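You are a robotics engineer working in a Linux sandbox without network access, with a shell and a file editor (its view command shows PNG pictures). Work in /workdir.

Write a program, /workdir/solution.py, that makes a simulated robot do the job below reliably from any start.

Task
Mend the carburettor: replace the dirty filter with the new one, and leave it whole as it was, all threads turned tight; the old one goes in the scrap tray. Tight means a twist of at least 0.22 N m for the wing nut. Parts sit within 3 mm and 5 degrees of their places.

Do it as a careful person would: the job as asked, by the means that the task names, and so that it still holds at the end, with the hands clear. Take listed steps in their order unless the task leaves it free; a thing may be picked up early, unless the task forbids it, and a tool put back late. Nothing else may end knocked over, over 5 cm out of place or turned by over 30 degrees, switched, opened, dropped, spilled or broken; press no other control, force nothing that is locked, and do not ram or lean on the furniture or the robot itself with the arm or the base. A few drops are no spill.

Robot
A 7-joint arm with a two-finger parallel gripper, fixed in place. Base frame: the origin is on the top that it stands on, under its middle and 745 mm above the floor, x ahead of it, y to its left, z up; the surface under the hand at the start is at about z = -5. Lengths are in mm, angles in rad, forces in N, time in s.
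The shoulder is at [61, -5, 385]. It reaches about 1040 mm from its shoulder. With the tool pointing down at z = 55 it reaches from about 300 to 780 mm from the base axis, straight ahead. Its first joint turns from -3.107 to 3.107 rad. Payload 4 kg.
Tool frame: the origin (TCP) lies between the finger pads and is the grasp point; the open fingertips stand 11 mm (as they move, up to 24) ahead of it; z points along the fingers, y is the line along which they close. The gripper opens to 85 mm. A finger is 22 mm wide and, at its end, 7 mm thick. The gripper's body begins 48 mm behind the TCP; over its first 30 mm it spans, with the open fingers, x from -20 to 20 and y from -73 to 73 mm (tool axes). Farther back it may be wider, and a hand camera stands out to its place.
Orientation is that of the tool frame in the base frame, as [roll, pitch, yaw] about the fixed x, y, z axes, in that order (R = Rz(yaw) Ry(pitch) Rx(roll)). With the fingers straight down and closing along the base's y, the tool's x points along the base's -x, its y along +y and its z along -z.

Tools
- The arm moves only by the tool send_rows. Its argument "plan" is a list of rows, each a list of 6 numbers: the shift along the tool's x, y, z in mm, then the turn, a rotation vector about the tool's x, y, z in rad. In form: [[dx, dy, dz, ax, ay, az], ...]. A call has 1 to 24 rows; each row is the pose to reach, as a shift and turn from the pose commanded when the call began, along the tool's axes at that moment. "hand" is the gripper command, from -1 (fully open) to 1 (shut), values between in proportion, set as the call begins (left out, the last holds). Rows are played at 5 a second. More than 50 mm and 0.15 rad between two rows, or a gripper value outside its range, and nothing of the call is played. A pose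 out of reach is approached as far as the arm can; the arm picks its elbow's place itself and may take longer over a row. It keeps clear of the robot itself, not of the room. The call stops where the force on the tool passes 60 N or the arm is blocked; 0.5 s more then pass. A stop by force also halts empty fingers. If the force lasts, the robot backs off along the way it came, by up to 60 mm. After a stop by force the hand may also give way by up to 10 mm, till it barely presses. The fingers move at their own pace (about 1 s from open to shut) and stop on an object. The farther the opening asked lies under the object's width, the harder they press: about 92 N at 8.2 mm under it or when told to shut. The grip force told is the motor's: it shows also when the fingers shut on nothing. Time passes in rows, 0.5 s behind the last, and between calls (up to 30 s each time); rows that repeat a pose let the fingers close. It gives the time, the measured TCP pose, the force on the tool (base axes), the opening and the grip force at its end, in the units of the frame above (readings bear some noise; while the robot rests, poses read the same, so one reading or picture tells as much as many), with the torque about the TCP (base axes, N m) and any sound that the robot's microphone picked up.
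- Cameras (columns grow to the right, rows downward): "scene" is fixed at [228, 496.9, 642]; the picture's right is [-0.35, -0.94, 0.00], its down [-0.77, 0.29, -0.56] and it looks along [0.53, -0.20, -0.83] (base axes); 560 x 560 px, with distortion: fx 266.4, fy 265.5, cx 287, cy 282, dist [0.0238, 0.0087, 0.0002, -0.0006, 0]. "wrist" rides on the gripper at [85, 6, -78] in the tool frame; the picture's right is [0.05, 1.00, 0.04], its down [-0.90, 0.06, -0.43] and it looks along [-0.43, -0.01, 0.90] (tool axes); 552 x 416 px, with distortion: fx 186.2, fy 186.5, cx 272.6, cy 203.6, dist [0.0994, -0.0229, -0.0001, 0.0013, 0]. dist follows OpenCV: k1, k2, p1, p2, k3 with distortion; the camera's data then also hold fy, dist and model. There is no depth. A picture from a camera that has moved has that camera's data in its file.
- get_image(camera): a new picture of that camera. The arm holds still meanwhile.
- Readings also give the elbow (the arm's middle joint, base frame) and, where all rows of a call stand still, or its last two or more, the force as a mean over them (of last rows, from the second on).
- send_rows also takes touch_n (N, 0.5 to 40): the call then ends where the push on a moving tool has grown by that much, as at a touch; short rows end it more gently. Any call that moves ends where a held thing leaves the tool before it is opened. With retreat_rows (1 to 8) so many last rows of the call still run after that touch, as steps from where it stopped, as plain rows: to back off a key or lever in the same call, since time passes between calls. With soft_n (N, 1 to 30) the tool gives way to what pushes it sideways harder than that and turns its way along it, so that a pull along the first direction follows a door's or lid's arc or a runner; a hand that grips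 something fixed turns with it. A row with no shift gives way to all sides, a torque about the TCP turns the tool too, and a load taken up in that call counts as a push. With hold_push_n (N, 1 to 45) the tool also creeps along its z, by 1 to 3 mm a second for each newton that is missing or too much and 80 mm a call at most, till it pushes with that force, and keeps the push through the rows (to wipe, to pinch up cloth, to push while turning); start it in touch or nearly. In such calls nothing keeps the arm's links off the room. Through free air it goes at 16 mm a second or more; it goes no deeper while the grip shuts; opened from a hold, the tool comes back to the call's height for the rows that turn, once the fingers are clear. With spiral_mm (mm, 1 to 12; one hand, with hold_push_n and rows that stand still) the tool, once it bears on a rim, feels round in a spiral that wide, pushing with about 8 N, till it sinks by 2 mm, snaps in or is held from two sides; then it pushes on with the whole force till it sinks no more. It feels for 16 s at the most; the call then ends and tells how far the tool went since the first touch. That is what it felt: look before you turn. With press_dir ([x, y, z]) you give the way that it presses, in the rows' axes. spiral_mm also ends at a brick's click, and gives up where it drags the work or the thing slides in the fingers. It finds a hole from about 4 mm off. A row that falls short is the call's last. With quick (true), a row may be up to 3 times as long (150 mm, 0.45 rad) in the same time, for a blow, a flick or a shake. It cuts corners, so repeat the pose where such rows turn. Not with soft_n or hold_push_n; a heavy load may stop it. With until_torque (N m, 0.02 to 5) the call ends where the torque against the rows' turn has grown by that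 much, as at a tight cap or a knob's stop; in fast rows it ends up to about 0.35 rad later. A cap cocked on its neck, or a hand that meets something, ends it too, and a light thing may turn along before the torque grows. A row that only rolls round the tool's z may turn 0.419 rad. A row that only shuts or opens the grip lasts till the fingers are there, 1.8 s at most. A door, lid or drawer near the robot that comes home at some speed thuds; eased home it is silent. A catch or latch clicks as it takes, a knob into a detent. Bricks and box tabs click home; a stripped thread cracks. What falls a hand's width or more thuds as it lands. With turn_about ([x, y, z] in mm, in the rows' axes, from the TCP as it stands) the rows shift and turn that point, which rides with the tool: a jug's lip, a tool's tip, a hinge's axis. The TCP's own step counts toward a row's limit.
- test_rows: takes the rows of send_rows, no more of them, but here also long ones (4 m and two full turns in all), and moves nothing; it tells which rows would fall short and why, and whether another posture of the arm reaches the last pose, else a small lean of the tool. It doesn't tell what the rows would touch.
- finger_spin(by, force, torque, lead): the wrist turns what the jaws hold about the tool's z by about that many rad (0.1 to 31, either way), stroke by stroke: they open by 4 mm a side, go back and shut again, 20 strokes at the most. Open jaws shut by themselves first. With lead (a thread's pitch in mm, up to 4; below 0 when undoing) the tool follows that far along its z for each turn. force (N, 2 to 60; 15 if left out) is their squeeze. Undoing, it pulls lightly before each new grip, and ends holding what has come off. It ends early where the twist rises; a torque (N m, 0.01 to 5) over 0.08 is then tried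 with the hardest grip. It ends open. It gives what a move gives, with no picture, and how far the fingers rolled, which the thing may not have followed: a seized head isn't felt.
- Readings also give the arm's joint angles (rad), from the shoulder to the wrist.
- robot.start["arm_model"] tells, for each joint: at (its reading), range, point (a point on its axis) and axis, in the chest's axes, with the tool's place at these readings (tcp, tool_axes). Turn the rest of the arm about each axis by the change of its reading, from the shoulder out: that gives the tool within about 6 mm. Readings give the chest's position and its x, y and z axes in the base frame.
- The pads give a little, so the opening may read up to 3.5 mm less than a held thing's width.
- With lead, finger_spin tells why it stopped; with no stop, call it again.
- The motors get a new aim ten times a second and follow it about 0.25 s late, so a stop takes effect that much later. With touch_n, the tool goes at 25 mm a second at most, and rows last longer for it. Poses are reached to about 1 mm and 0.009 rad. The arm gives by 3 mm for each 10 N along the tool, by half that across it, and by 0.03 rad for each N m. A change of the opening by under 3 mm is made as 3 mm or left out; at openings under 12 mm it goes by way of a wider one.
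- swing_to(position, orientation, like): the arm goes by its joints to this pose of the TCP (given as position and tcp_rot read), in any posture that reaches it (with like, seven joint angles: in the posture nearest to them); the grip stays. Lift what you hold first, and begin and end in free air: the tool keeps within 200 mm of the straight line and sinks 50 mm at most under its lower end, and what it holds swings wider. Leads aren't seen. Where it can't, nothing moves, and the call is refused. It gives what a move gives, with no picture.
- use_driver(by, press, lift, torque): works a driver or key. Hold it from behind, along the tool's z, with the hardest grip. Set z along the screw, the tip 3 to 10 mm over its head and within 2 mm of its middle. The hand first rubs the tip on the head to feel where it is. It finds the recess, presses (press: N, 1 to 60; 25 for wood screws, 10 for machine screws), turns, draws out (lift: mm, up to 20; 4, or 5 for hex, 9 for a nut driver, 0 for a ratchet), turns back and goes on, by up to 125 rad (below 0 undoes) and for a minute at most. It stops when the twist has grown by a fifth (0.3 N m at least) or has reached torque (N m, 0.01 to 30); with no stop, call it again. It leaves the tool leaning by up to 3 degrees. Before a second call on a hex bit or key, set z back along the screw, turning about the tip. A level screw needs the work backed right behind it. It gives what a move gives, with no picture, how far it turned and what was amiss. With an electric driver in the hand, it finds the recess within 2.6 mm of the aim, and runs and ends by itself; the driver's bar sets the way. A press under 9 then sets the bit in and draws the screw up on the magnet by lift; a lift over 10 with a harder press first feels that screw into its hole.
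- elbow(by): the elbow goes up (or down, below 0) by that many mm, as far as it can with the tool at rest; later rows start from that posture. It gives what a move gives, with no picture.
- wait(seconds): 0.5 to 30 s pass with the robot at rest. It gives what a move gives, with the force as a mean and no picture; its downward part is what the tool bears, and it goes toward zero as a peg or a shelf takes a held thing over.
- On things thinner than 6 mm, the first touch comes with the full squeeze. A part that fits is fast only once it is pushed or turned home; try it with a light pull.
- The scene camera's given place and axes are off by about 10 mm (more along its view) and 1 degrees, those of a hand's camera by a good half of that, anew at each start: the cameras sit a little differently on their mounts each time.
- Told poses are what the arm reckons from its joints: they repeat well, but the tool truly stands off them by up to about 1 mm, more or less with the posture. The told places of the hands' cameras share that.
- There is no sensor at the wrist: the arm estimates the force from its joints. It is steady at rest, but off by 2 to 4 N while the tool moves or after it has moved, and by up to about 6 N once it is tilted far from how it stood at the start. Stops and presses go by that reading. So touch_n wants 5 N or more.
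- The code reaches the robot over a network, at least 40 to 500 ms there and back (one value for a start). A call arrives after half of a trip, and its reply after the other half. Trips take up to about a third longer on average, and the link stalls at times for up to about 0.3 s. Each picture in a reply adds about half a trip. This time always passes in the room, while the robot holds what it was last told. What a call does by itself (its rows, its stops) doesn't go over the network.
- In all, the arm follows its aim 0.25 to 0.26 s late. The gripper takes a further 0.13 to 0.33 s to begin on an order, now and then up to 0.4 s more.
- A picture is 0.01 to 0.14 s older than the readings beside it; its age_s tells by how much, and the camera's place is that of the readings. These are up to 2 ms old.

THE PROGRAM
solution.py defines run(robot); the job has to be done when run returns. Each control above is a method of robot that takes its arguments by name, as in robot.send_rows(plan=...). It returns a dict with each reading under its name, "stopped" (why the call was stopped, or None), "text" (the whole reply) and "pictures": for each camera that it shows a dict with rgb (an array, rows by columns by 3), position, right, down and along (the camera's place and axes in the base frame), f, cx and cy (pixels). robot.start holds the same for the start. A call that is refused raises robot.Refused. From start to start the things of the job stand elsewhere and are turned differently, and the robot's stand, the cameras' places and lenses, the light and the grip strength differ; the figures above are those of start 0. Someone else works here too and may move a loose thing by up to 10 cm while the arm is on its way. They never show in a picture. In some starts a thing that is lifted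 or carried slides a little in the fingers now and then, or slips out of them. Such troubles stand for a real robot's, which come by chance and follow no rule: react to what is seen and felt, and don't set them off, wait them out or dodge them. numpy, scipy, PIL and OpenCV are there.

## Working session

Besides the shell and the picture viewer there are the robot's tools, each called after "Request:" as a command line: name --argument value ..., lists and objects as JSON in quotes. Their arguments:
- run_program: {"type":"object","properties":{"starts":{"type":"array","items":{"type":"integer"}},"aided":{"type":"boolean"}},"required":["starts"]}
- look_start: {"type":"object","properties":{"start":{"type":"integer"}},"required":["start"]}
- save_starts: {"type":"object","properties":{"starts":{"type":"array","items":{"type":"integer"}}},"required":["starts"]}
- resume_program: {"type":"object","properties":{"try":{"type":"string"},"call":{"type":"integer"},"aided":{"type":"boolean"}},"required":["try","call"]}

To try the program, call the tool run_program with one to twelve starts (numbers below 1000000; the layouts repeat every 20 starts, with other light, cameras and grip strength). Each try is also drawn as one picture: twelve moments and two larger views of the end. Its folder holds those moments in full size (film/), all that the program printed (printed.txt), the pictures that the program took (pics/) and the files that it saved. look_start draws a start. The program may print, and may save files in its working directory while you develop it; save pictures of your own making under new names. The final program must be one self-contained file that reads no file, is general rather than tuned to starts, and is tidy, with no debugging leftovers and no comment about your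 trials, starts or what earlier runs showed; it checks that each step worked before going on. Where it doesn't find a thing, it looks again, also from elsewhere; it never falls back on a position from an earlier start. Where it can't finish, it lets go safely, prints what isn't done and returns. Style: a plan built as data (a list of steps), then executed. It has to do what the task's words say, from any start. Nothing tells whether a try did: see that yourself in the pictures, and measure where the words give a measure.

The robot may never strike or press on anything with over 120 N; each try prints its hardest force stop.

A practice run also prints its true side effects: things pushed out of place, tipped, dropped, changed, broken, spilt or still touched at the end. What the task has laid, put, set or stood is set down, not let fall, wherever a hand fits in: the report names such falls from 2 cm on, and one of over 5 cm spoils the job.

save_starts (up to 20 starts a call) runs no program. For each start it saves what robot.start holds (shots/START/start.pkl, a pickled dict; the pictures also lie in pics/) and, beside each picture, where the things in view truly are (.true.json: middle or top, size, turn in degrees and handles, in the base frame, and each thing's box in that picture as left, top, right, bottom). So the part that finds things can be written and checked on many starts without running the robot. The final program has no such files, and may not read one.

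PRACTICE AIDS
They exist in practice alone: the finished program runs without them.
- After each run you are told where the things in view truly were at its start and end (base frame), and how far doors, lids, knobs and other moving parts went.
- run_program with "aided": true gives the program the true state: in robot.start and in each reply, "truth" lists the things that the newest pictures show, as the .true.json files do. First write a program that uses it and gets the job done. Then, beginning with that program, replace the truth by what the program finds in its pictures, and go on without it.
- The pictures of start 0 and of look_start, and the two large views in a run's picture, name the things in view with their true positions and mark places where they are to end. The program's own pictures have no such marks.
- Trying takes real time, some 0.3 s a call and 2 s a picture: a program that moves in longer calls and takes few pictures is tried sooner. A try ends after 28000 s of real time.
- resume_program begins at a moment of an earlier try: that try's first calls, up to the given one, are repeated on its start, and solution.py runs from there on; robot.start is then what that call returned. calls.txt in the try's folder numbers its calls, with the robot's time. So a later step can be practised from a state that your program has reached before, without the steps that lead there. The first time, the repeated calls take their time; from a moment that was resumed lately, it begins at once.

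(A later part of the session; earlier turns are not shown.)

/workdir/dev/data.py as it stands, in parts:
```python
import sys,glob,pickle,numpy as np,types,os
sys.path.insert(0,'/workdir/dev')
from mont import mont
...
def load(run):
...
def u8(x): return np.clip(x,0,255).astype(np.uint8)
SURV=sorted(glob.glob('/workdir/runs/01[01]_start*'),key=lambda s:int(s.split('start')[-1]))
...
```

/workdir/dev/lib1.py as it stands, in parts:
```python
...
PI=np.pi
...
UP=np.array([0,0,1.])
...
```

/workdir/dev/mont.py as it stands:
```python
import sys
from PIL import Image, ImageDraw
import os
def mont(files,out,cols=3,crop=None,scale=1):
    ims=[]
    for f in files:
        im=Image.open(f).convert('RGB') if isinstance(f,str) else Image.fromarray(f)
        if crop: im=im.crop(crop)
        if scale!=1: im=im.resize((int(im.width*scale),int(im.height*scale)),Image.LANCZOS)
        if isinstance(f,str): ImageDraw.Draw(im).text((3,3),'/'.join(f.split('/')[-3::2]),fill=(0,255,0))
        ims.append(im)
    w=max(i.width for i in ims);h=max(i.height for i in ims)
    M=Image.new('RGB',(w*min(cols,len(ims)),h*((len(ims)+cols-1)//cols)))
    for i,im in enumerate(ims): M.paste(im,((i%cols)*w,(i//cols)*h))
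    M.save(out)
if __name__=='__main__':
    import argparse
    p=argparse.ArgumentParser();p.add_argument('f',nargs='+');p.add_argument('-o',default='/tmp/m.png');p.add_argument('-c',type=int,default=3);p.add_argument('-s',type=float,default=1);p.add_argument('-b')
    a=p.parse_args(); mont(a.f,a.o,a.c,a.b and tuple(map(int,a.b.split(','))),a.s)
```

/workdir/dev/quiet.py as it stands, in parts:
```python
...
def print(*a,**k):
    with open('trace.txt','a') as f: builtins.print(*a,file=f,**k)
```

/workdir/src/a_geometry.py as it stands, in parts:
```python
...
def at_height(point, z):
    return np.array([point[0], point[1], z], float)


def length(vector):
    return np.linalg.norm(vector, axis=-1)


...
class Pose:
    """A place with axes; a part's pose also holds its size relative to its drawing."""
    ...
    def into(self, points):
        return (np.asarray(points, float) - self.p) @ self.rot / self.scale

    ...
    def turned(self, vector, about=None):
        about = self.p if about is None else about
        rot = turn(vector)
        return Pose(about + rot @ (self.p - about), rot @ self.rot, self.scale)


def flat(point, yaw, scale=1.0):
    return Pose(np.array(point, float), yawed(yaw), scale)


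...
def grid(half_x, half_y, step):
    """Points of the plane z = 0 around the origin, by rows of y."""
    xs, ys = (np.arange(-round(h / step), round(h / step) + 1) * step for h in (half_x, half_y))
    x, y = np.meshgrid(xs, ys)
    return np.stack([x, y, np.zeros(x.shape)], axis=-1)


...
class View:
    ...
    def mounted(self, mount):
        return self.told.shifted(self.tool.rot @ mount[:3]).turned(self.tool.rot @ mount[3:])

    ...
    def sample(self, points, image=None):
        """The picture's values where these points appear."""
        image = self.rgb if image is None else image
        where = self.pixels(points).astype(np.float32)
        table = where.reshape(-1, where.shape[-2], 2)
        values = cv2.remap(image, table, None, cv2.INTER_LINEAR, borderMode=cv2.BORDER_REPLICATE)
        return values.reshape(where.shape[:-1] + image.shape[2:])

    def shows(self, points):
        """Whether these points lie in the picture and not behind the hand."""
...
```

View /tmp/m.png

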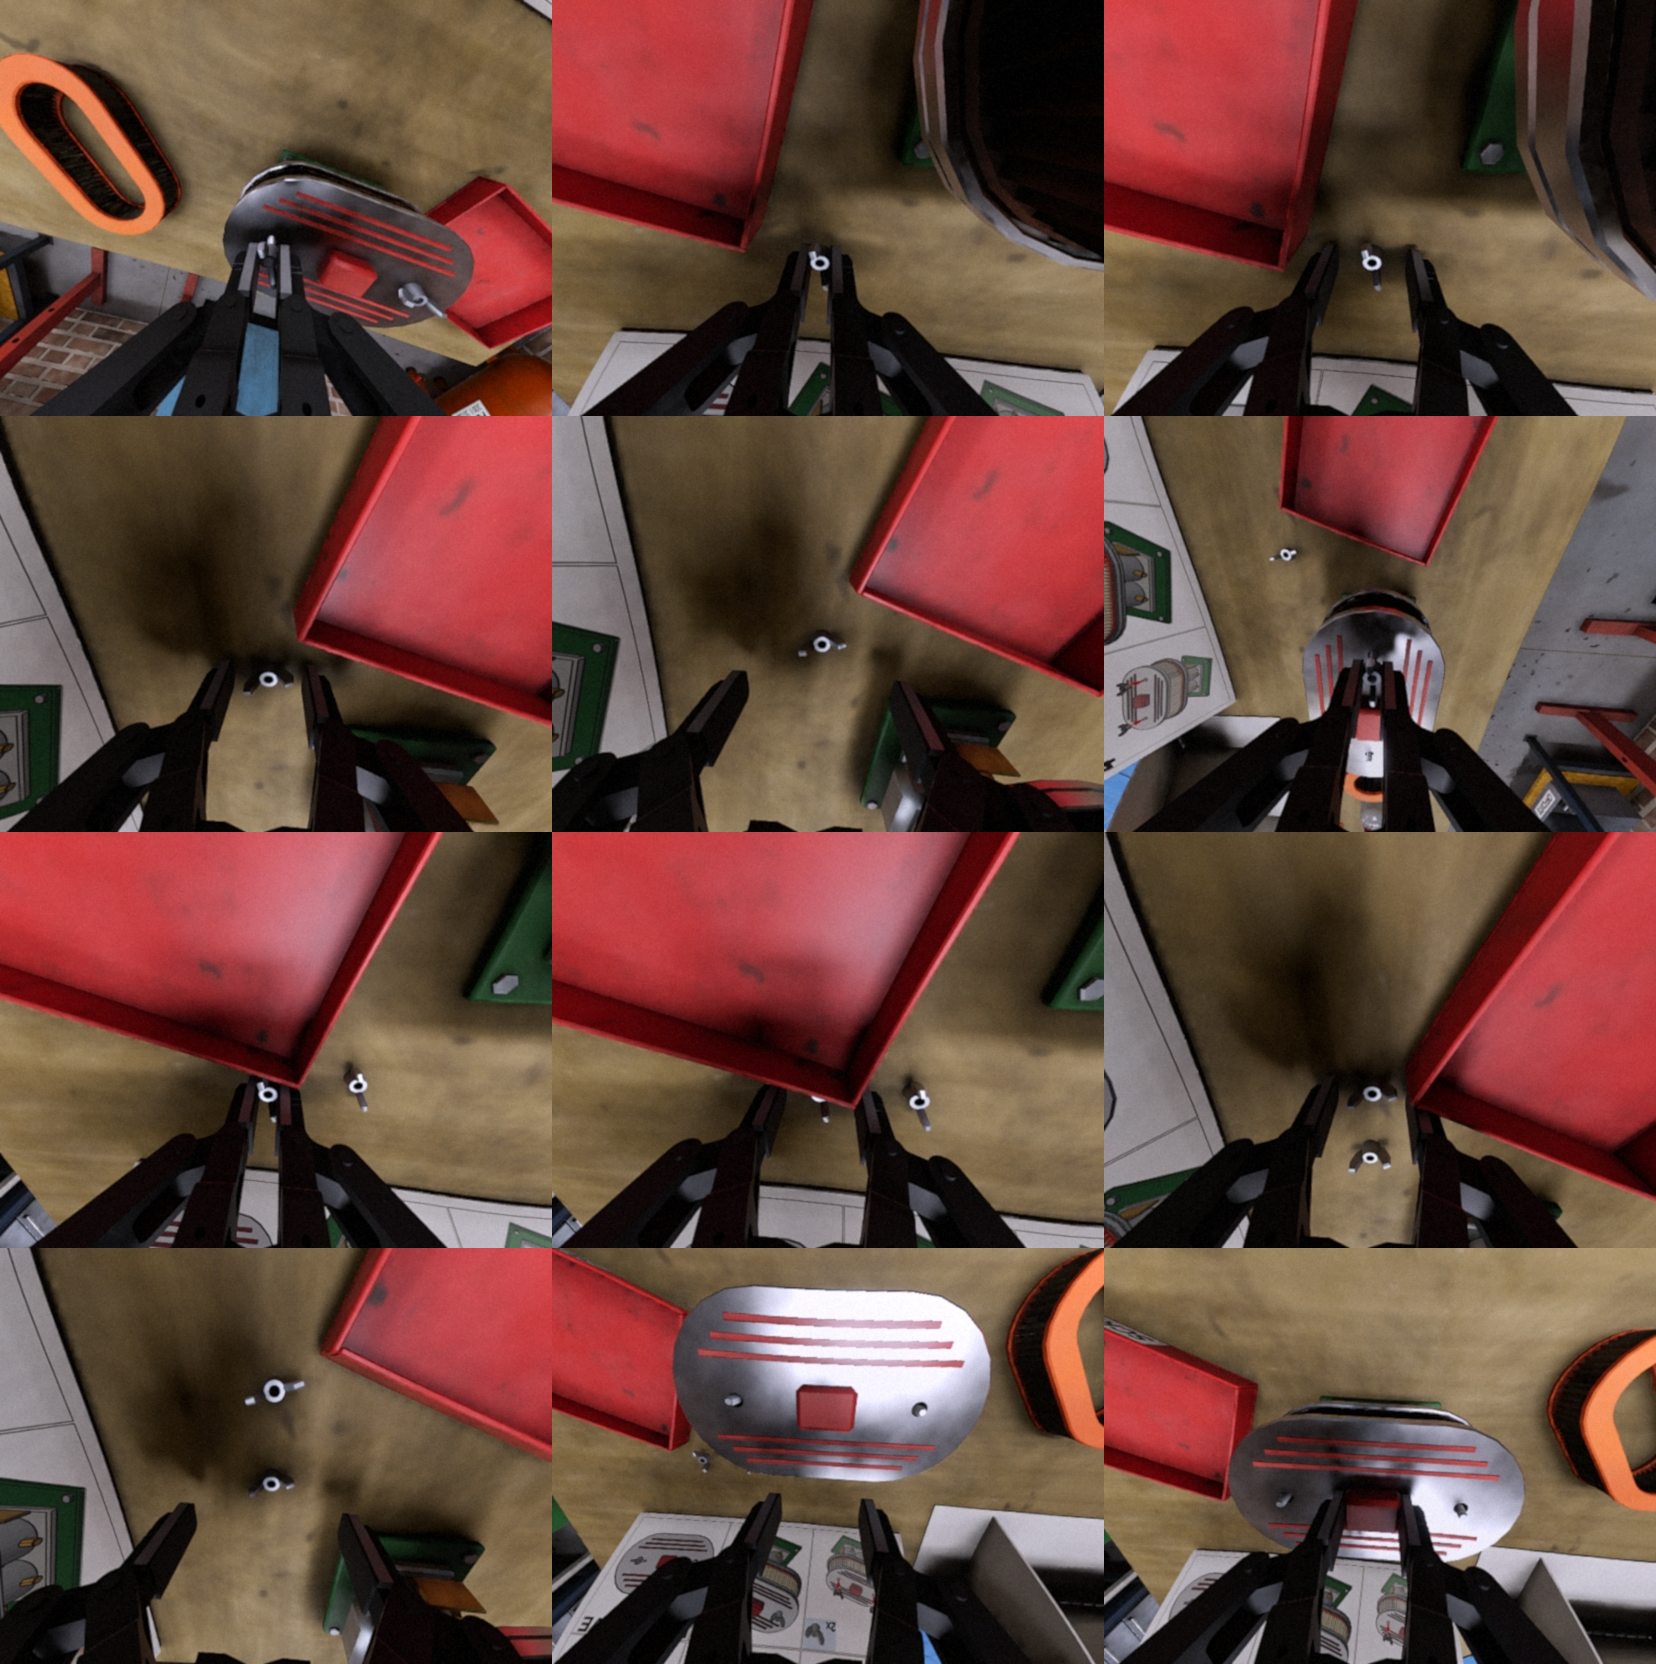

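View /tmp/m2.png

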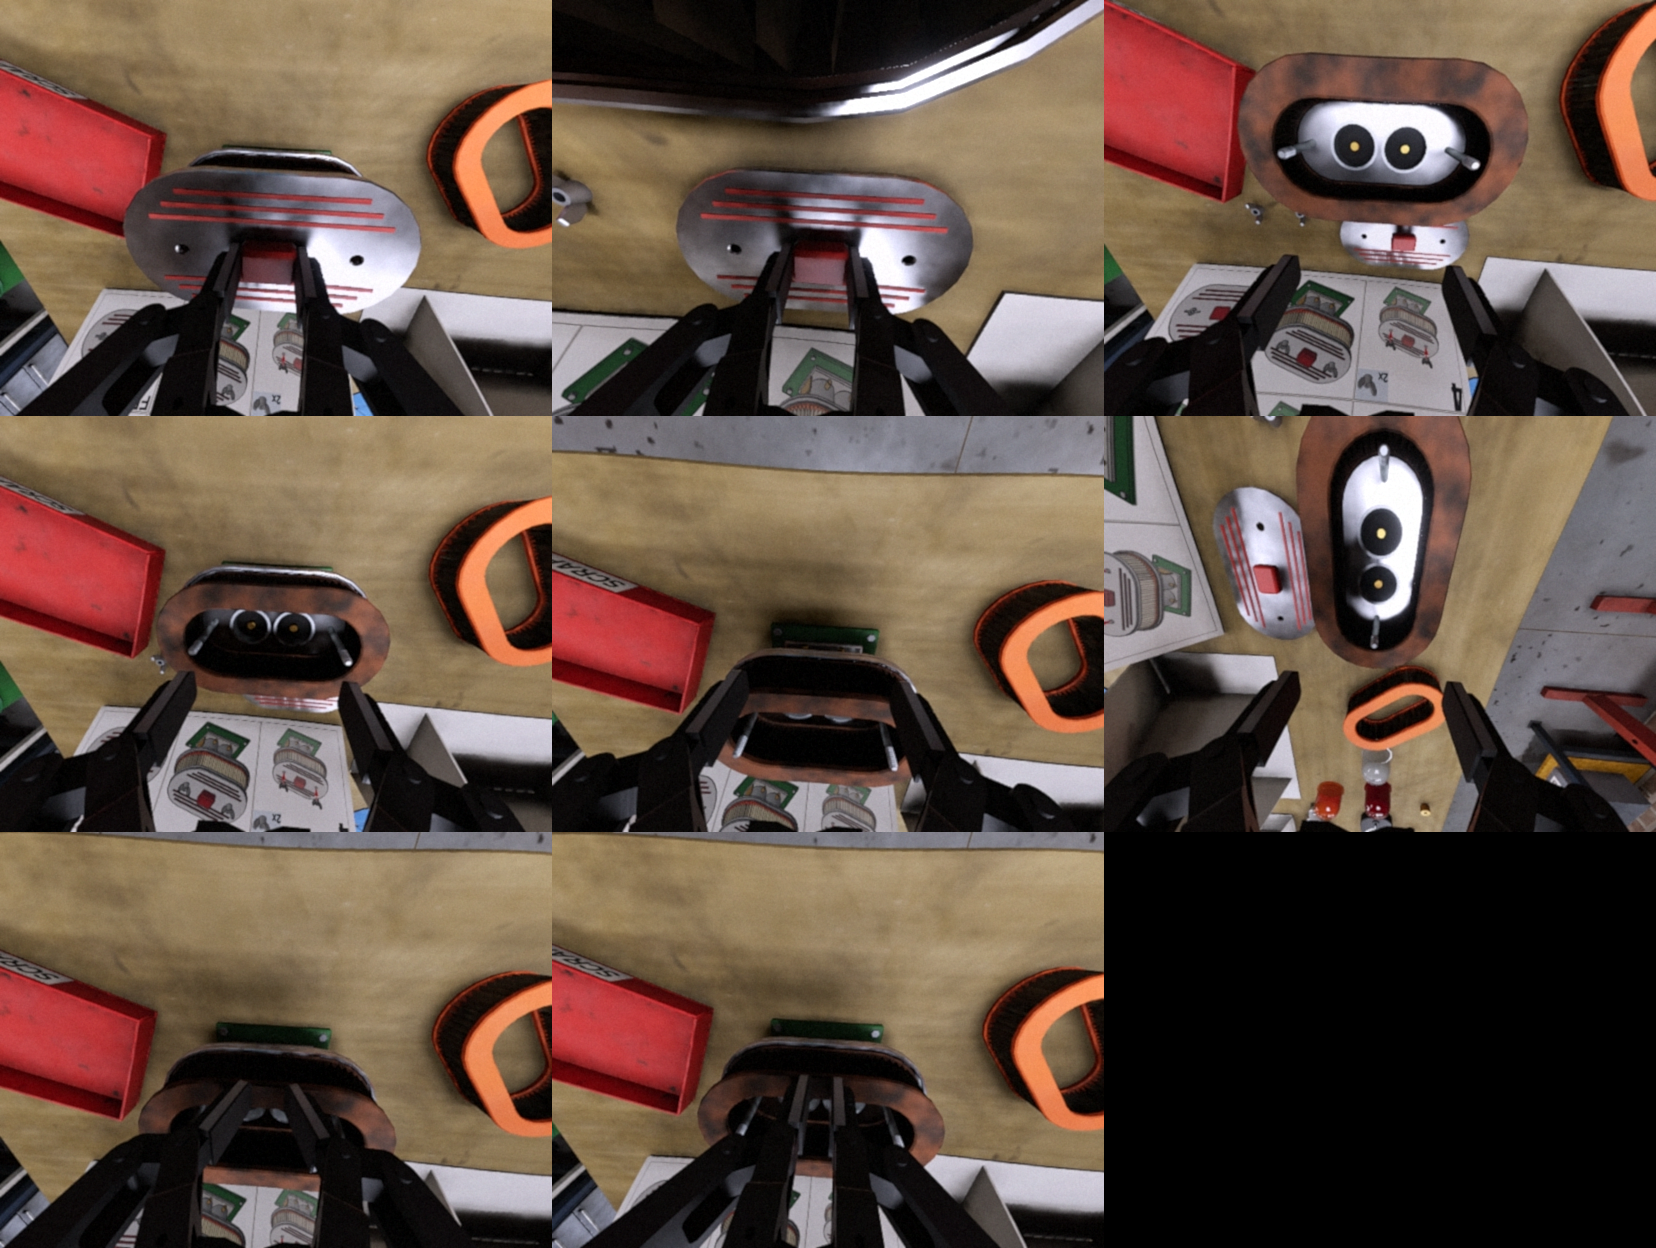

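```bash
cd /workdir && cat >> dev/data.py <<'E'

CAL=pickle.load(open('/workdir/dev/cal.pkl','rb')) if os.path.exists('/workdir/dev/cal.pkl') else {}
def cal(r):
    vs=load(r); L,m=CAL[r]
    for v in vs: v.camera=v.mounted(m)
    if (L.p[:2]-[60,0])@L.rot[:2,1]<0: L=L.turned(UP*PI)
    return vs,L,L.p[2]-LID_HEIGHT*L.scale
E
python3 - <<'E'
import sys; sys.path.insert(0,'/workdir/dev')
from data import *
ims=[]
for r in SURV:
    vs,L,T=cal(r)
    F=flat(at_height(L.p,T),L.yaw)
    P=F.out(grid(520,300,2.0))[::-1]
    acc=np.zeros(P.shape); W=np.zeros(P.shape[:2])+1e-9
    for v in vs[1:4]:
        w=v.shows(P)*np.exp(-length((P-v.camera.p)[...,:2])/15); acc+=v.sample(P)*w[...,None]*1e9; W+=w*1e9
    im=u8(acc/W[...,None]).copy()
    rr=length(P[...,:2]-[60,0])
    im[np.abs(rr-720)<1.5]=(0,255,0); im[np.abs(rr-800)<1.5]=(0,255,255)
    cv2.putText(im,r.split('start')[-1],(5,20),0,0.7,(0,255,0),2)
    ims.append(im)
mont(ims,'/tmp/m.png',3)
E
```

```text
(no output)
```

View /tmp/m.png

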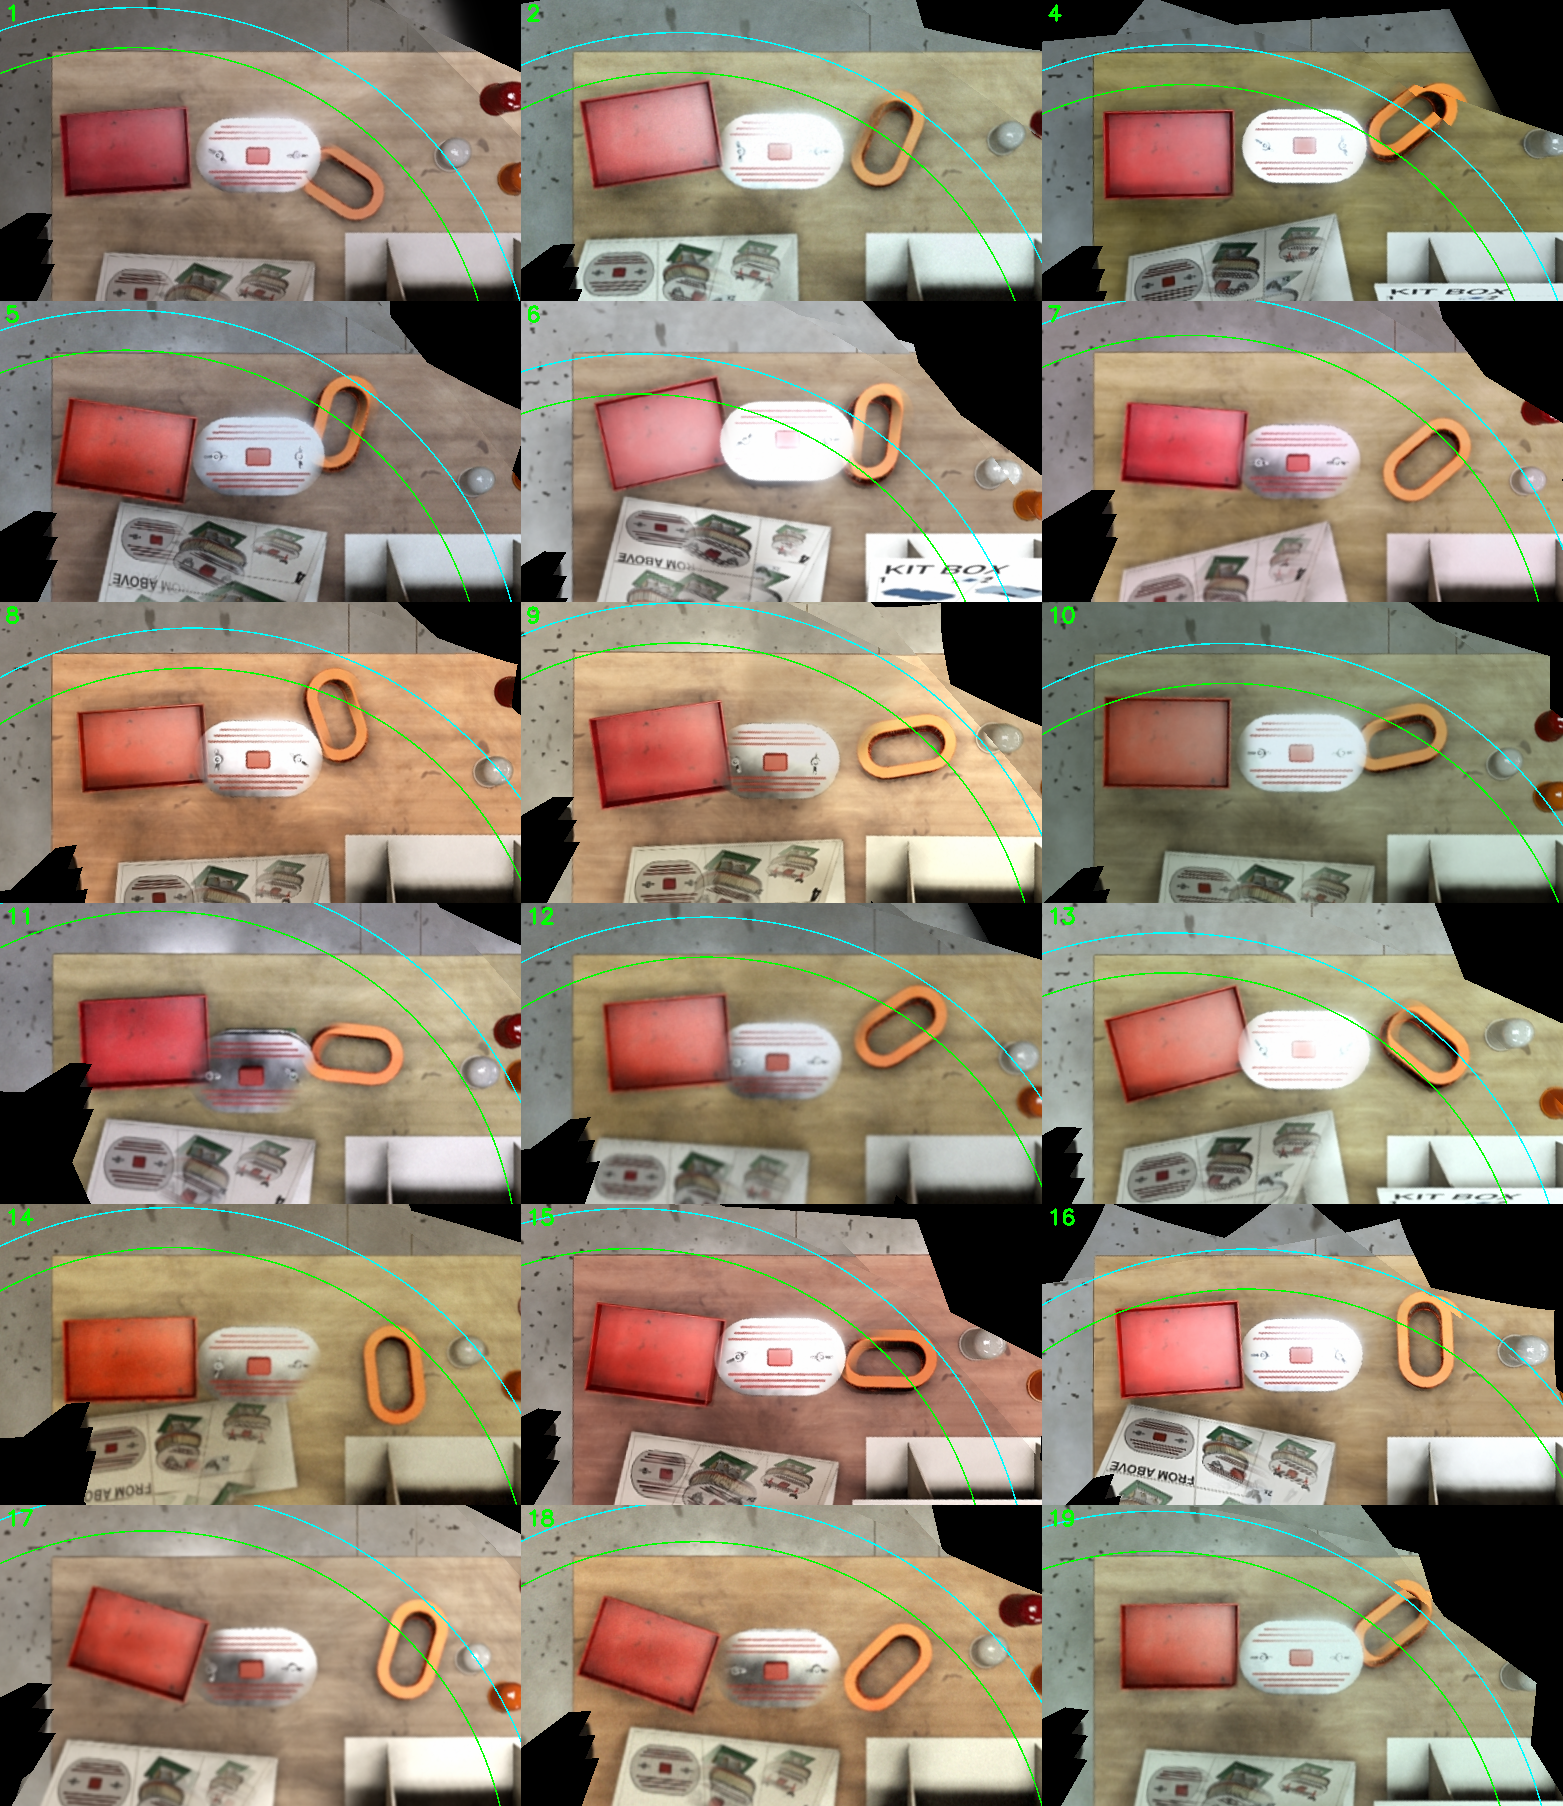

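```bash
cd /workdir && python3 - <<'E'
import sys; sys.path.insert(0,'/workdir/dev')
from data import *
ims=[]
for r in SURV[::2]+SURV[7:8]:
    vs,L,T=cal(r)
    for i in (5,6,9,10,11,7,8):
      v=vs[i]
      sg=np.sign(L.into(v.camera.p)[0])
      for s in ([sg] if i not in (11,9) else [1,-1]):
        F=flat(L.out([s*STUD_OFFSET,0,10]),L.yaw)
        ims.append(u8(v.sample(F.out(grid(22,22,0.25))[::-1])))
mont(ims,'/tmp/m.png',9)
E
```

```text
(no output)
```

View /tmp/m.png

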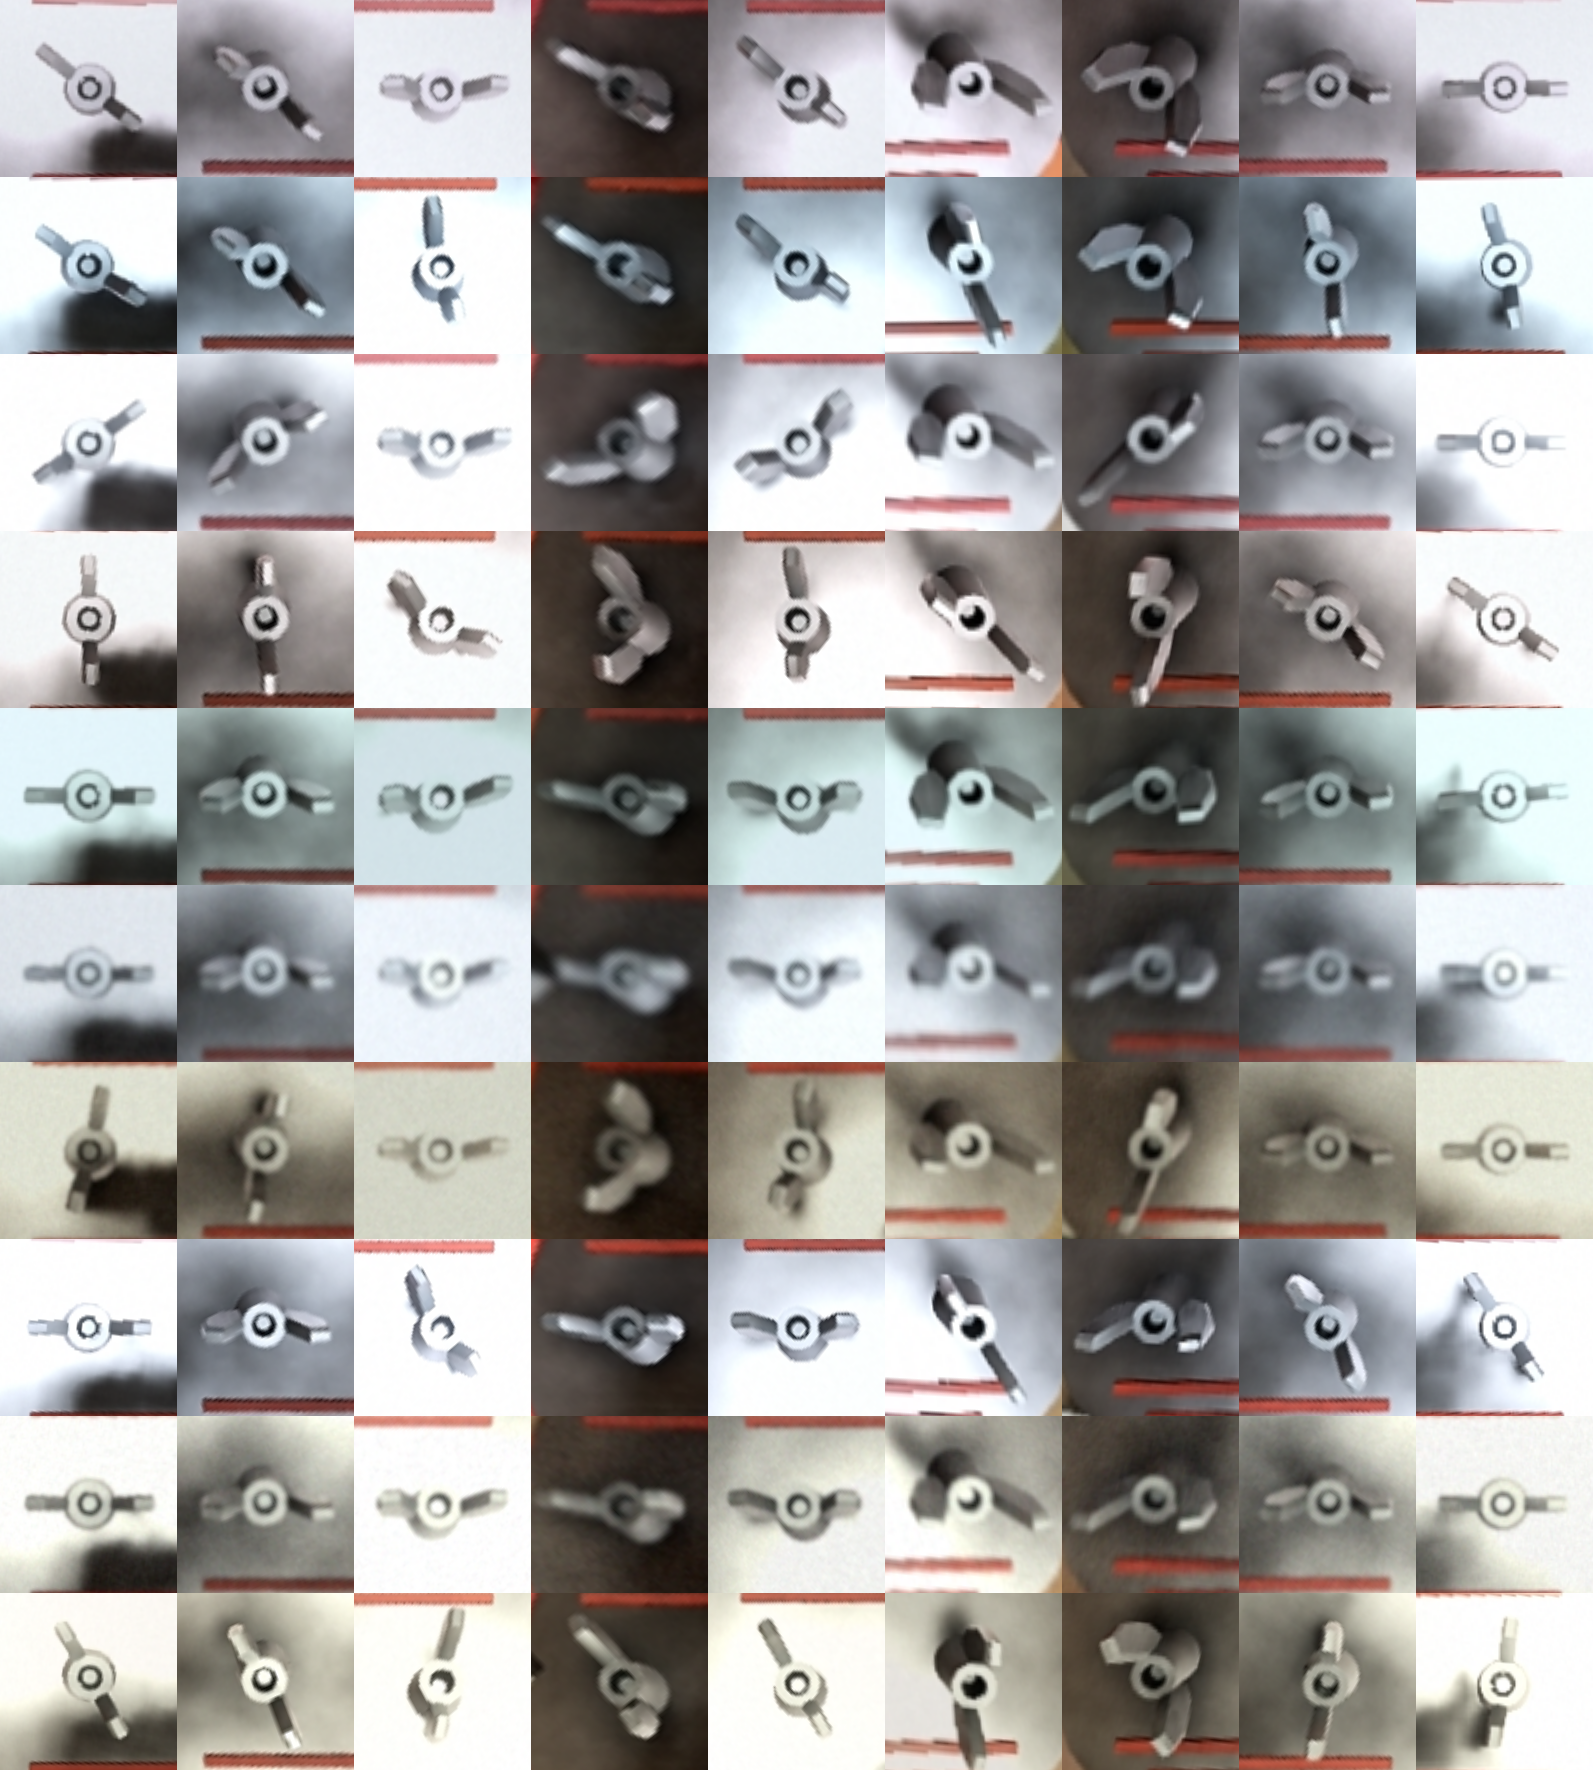

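```bash
cd /workdir && ls runs/009_start0 runs/009_start0/film | head -40; python3 - <<'E'
import sys,pickle; sys.path.insert(0,'/workdir/dev')
from data import *
for s in range(0,20):
    S_=pickle.load(open(f'/workdir/shots/{s}/start.pkl','rb'))
    T=Pose(np.array(S_['position']),Rotation.from_euler('xyz',S_['tcp_rot']).as_matrix())
    w=S_['pictures']['wrist']
    print(s,T.into(w['position']),np.array(w['along'])@T.rot,round(w['f']),w['rgb'].shape,T.p,S_['chest position'])
print(S_.keys()); print(S_['arm_model'])
import glob
mont(sorted(glob.glob('/workdir/runs/009_start0/film/*'))[5:11],'/tmp/m.png',3,scale=0.8)
E
```

```text
runs/009_start0:
calls.txt
film
film.png
log.pkl
pics
printed.txt
solution.py

runs/009_start0/film:
00_0s.png
01_19s.png
02_51s.png
03_79s.png
04_102s.png
05_124s.png
06_155s.png
07_186s.png
08_223s.png
09_265s.png
10_327s.png
11_368s.png
0 [ 86.38   6.14 -78.02] [-0.43 -0.01  0.9 ] 186 (416, 552, 3) [486.2 242.2 372.6] [-0.0, -0.1, 384.8]
1 [ 84.9    3.31 -73.8 ] [-0.38  0.07  0.92] 176 (416, 552, 3) [ 523.2 -147.1  307.8] [-0.0, 0.1, 384.6]
2 [ 80.3    2.52 -72.1 ] [-0.36  0.03  0.93] 225 (416, 552, 3) [536.3 -34.4 325.2] [-0.0, 0.0, 385.0]
3 [ 83.84  -3.28 -76.87] [-0.43 -0.05  0.9 ] 216 (416, 552, 3) [ 498.4 -216.3  337.1] [0.0, 0.1, 384.6]
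4 [ 77.51  -1.55 -78.3 ] [-0.49  0.07  0.87] 208 (416, 552, 3) [ 226.8 -400.2  328.8] [0.0, 0.1, 384.6]
5 [ 82.29  -4.76 -79.3 ] [-0.38 -0.04  0.93] 208 (416, 552, 3) [ 300.5 -384.5  406.3] [-0.1, 0.1, 384.7]
6 [ 81.46  -0.51 -79.74] [-0.36 -0.02  0.93] 191 (416, 552, 3) [  44.6 -457.3  397.3] [0.1, 0.0, 384.7]
7 [ 83.19  -3.86 -79.69] [-0.49 -0.05  0.87] 194 (416, 552, 3) [459.7   1.4 394.1] [-0.1, 0.1, 384.7]
8 [ 86.    1.3 -77.2] [-0.39 -0.06  0.92] 196 (416, 552, 3) [537.5  78.7 337.5] [-0.0, 0.1, 384.8]
9 [ 78.65   2.95 -75.66] [-0.46 -0.    0.89] 224 (416, 552, 3) [542.1 -41.9 339.5] [0.2, -0.0, 384.6]
10 [ 81.95   4.42 -77.97] [-0.36 -0.04  0.93] 199 (416, 552, 3) [459.9  11.1 370. ] [0.2, 0.1, 384.7]
11 [ 80.2   -3.92 -80.1 ] [-0.38  0.    0.93] 211 (416, 552, 3) [489.7 234.6 415.7] [-0.1, 0.0, 384.8]
12 [ 78.85   4.6  -77.36] [-0.46  0.02  0.89] 178 (416, 552, 3) [ 415.8 -238.1  411.3] [-0.1, -0.2, 384.6]
13 [ 82.1   5.5 -79.5] [-0.43  0.04  0.9 ] 179 (416, 552, 3) [478.3  20.3 359.4] [0.0, -0.0, 384.6]
14 [ 81.5   -5.19 -75.3 ] [-0.37  0.05  0.93] 204 (416, 552, 3) [517.9 165.2 353.8] [0.1, 0.0, 384.9]
15 [ 84.1    1.42 -72.9 ] [-0.49  0.06  0.87] 207 (416, 552, 3) [ 338.7 -357.3  380.8] [0.0, -0.1, 384.8]
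16 [ 83.65   5.19 -78.06] [-0.5   0.    0.87] 229 (416, 552, 3) [442.  301.9 317. ] [-0.0, -0.1, 384.7]
17 [ 77.6    6.21 -74.4 ] [-0.36 -0.02  0.93] 167 (416, 552, 3) [434.  155.2 310.3] [0.1, 0.2, 384.7]
18 [ 82.65   2.12 -77.57] [-0.43 -0.02  0.9 ] 215 (416, 552, 3) [ 343.2 -306.   390.7] [-0.1, -0.1, 384.9]
19 [ 77.4    2.52 -75.  ] [-0.51 -0.05  0.86] 203 (416, 552, 3) [ 446.4 -310.   309.8] [0.1, 0.0, 384.9]
dict_keys(['stopped', 'text', 'time', 'position', 'tcp_rot', 'ft_force', 'moment', 'width', 'grip_force', 'joint angles', 'elbow', 'chest position', 'chest axes', 'pictures', 'arm_model'])
{'at': [-0.51836, 0.52325, 0.25464, 1.48528, -0.1384, 1.15017, -2.3445], 'range': [[-3.05433, 3.05433], [-2.19911, 2.19911], [-3.05433, 3.05433], [0.03491, 2.53073], [-3.05433, 3.05433], [-2.04204, 2.04204], [-3.05433, 3.05433]], 'point': [[60.0, 0.0, -128.3], [57.3, -4.7, 0.0], [145.5, -62.3, 182.3], [241.1, -109.7, 363.7], [378.4, -241.1, 277.9], [446.1, -310.2, 234.7], [446.3, -310.1, 67.2]], 'axis': [[0.0, 0.0, 1.0], [0.4954, 0.8687, 0.0], [-0.4341, 0.2476, -0.8662], [0.669, 0.7325, -0.1259], [-0.6382, 0.653, 0.4079], [0.7152, 0.699, 0.0001], [-0.0004, 0.0003, 1.0]], 'slides': [False, False, False, False, False, False, False], 'tcp': [446.4, -310.1, -74.8], 'tool_axes': [[-1.0, -0.0003, -0.0004], [-0.0003, 1.0, -0.0003], [0.0004, -0.0003, -1.0]]}
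```

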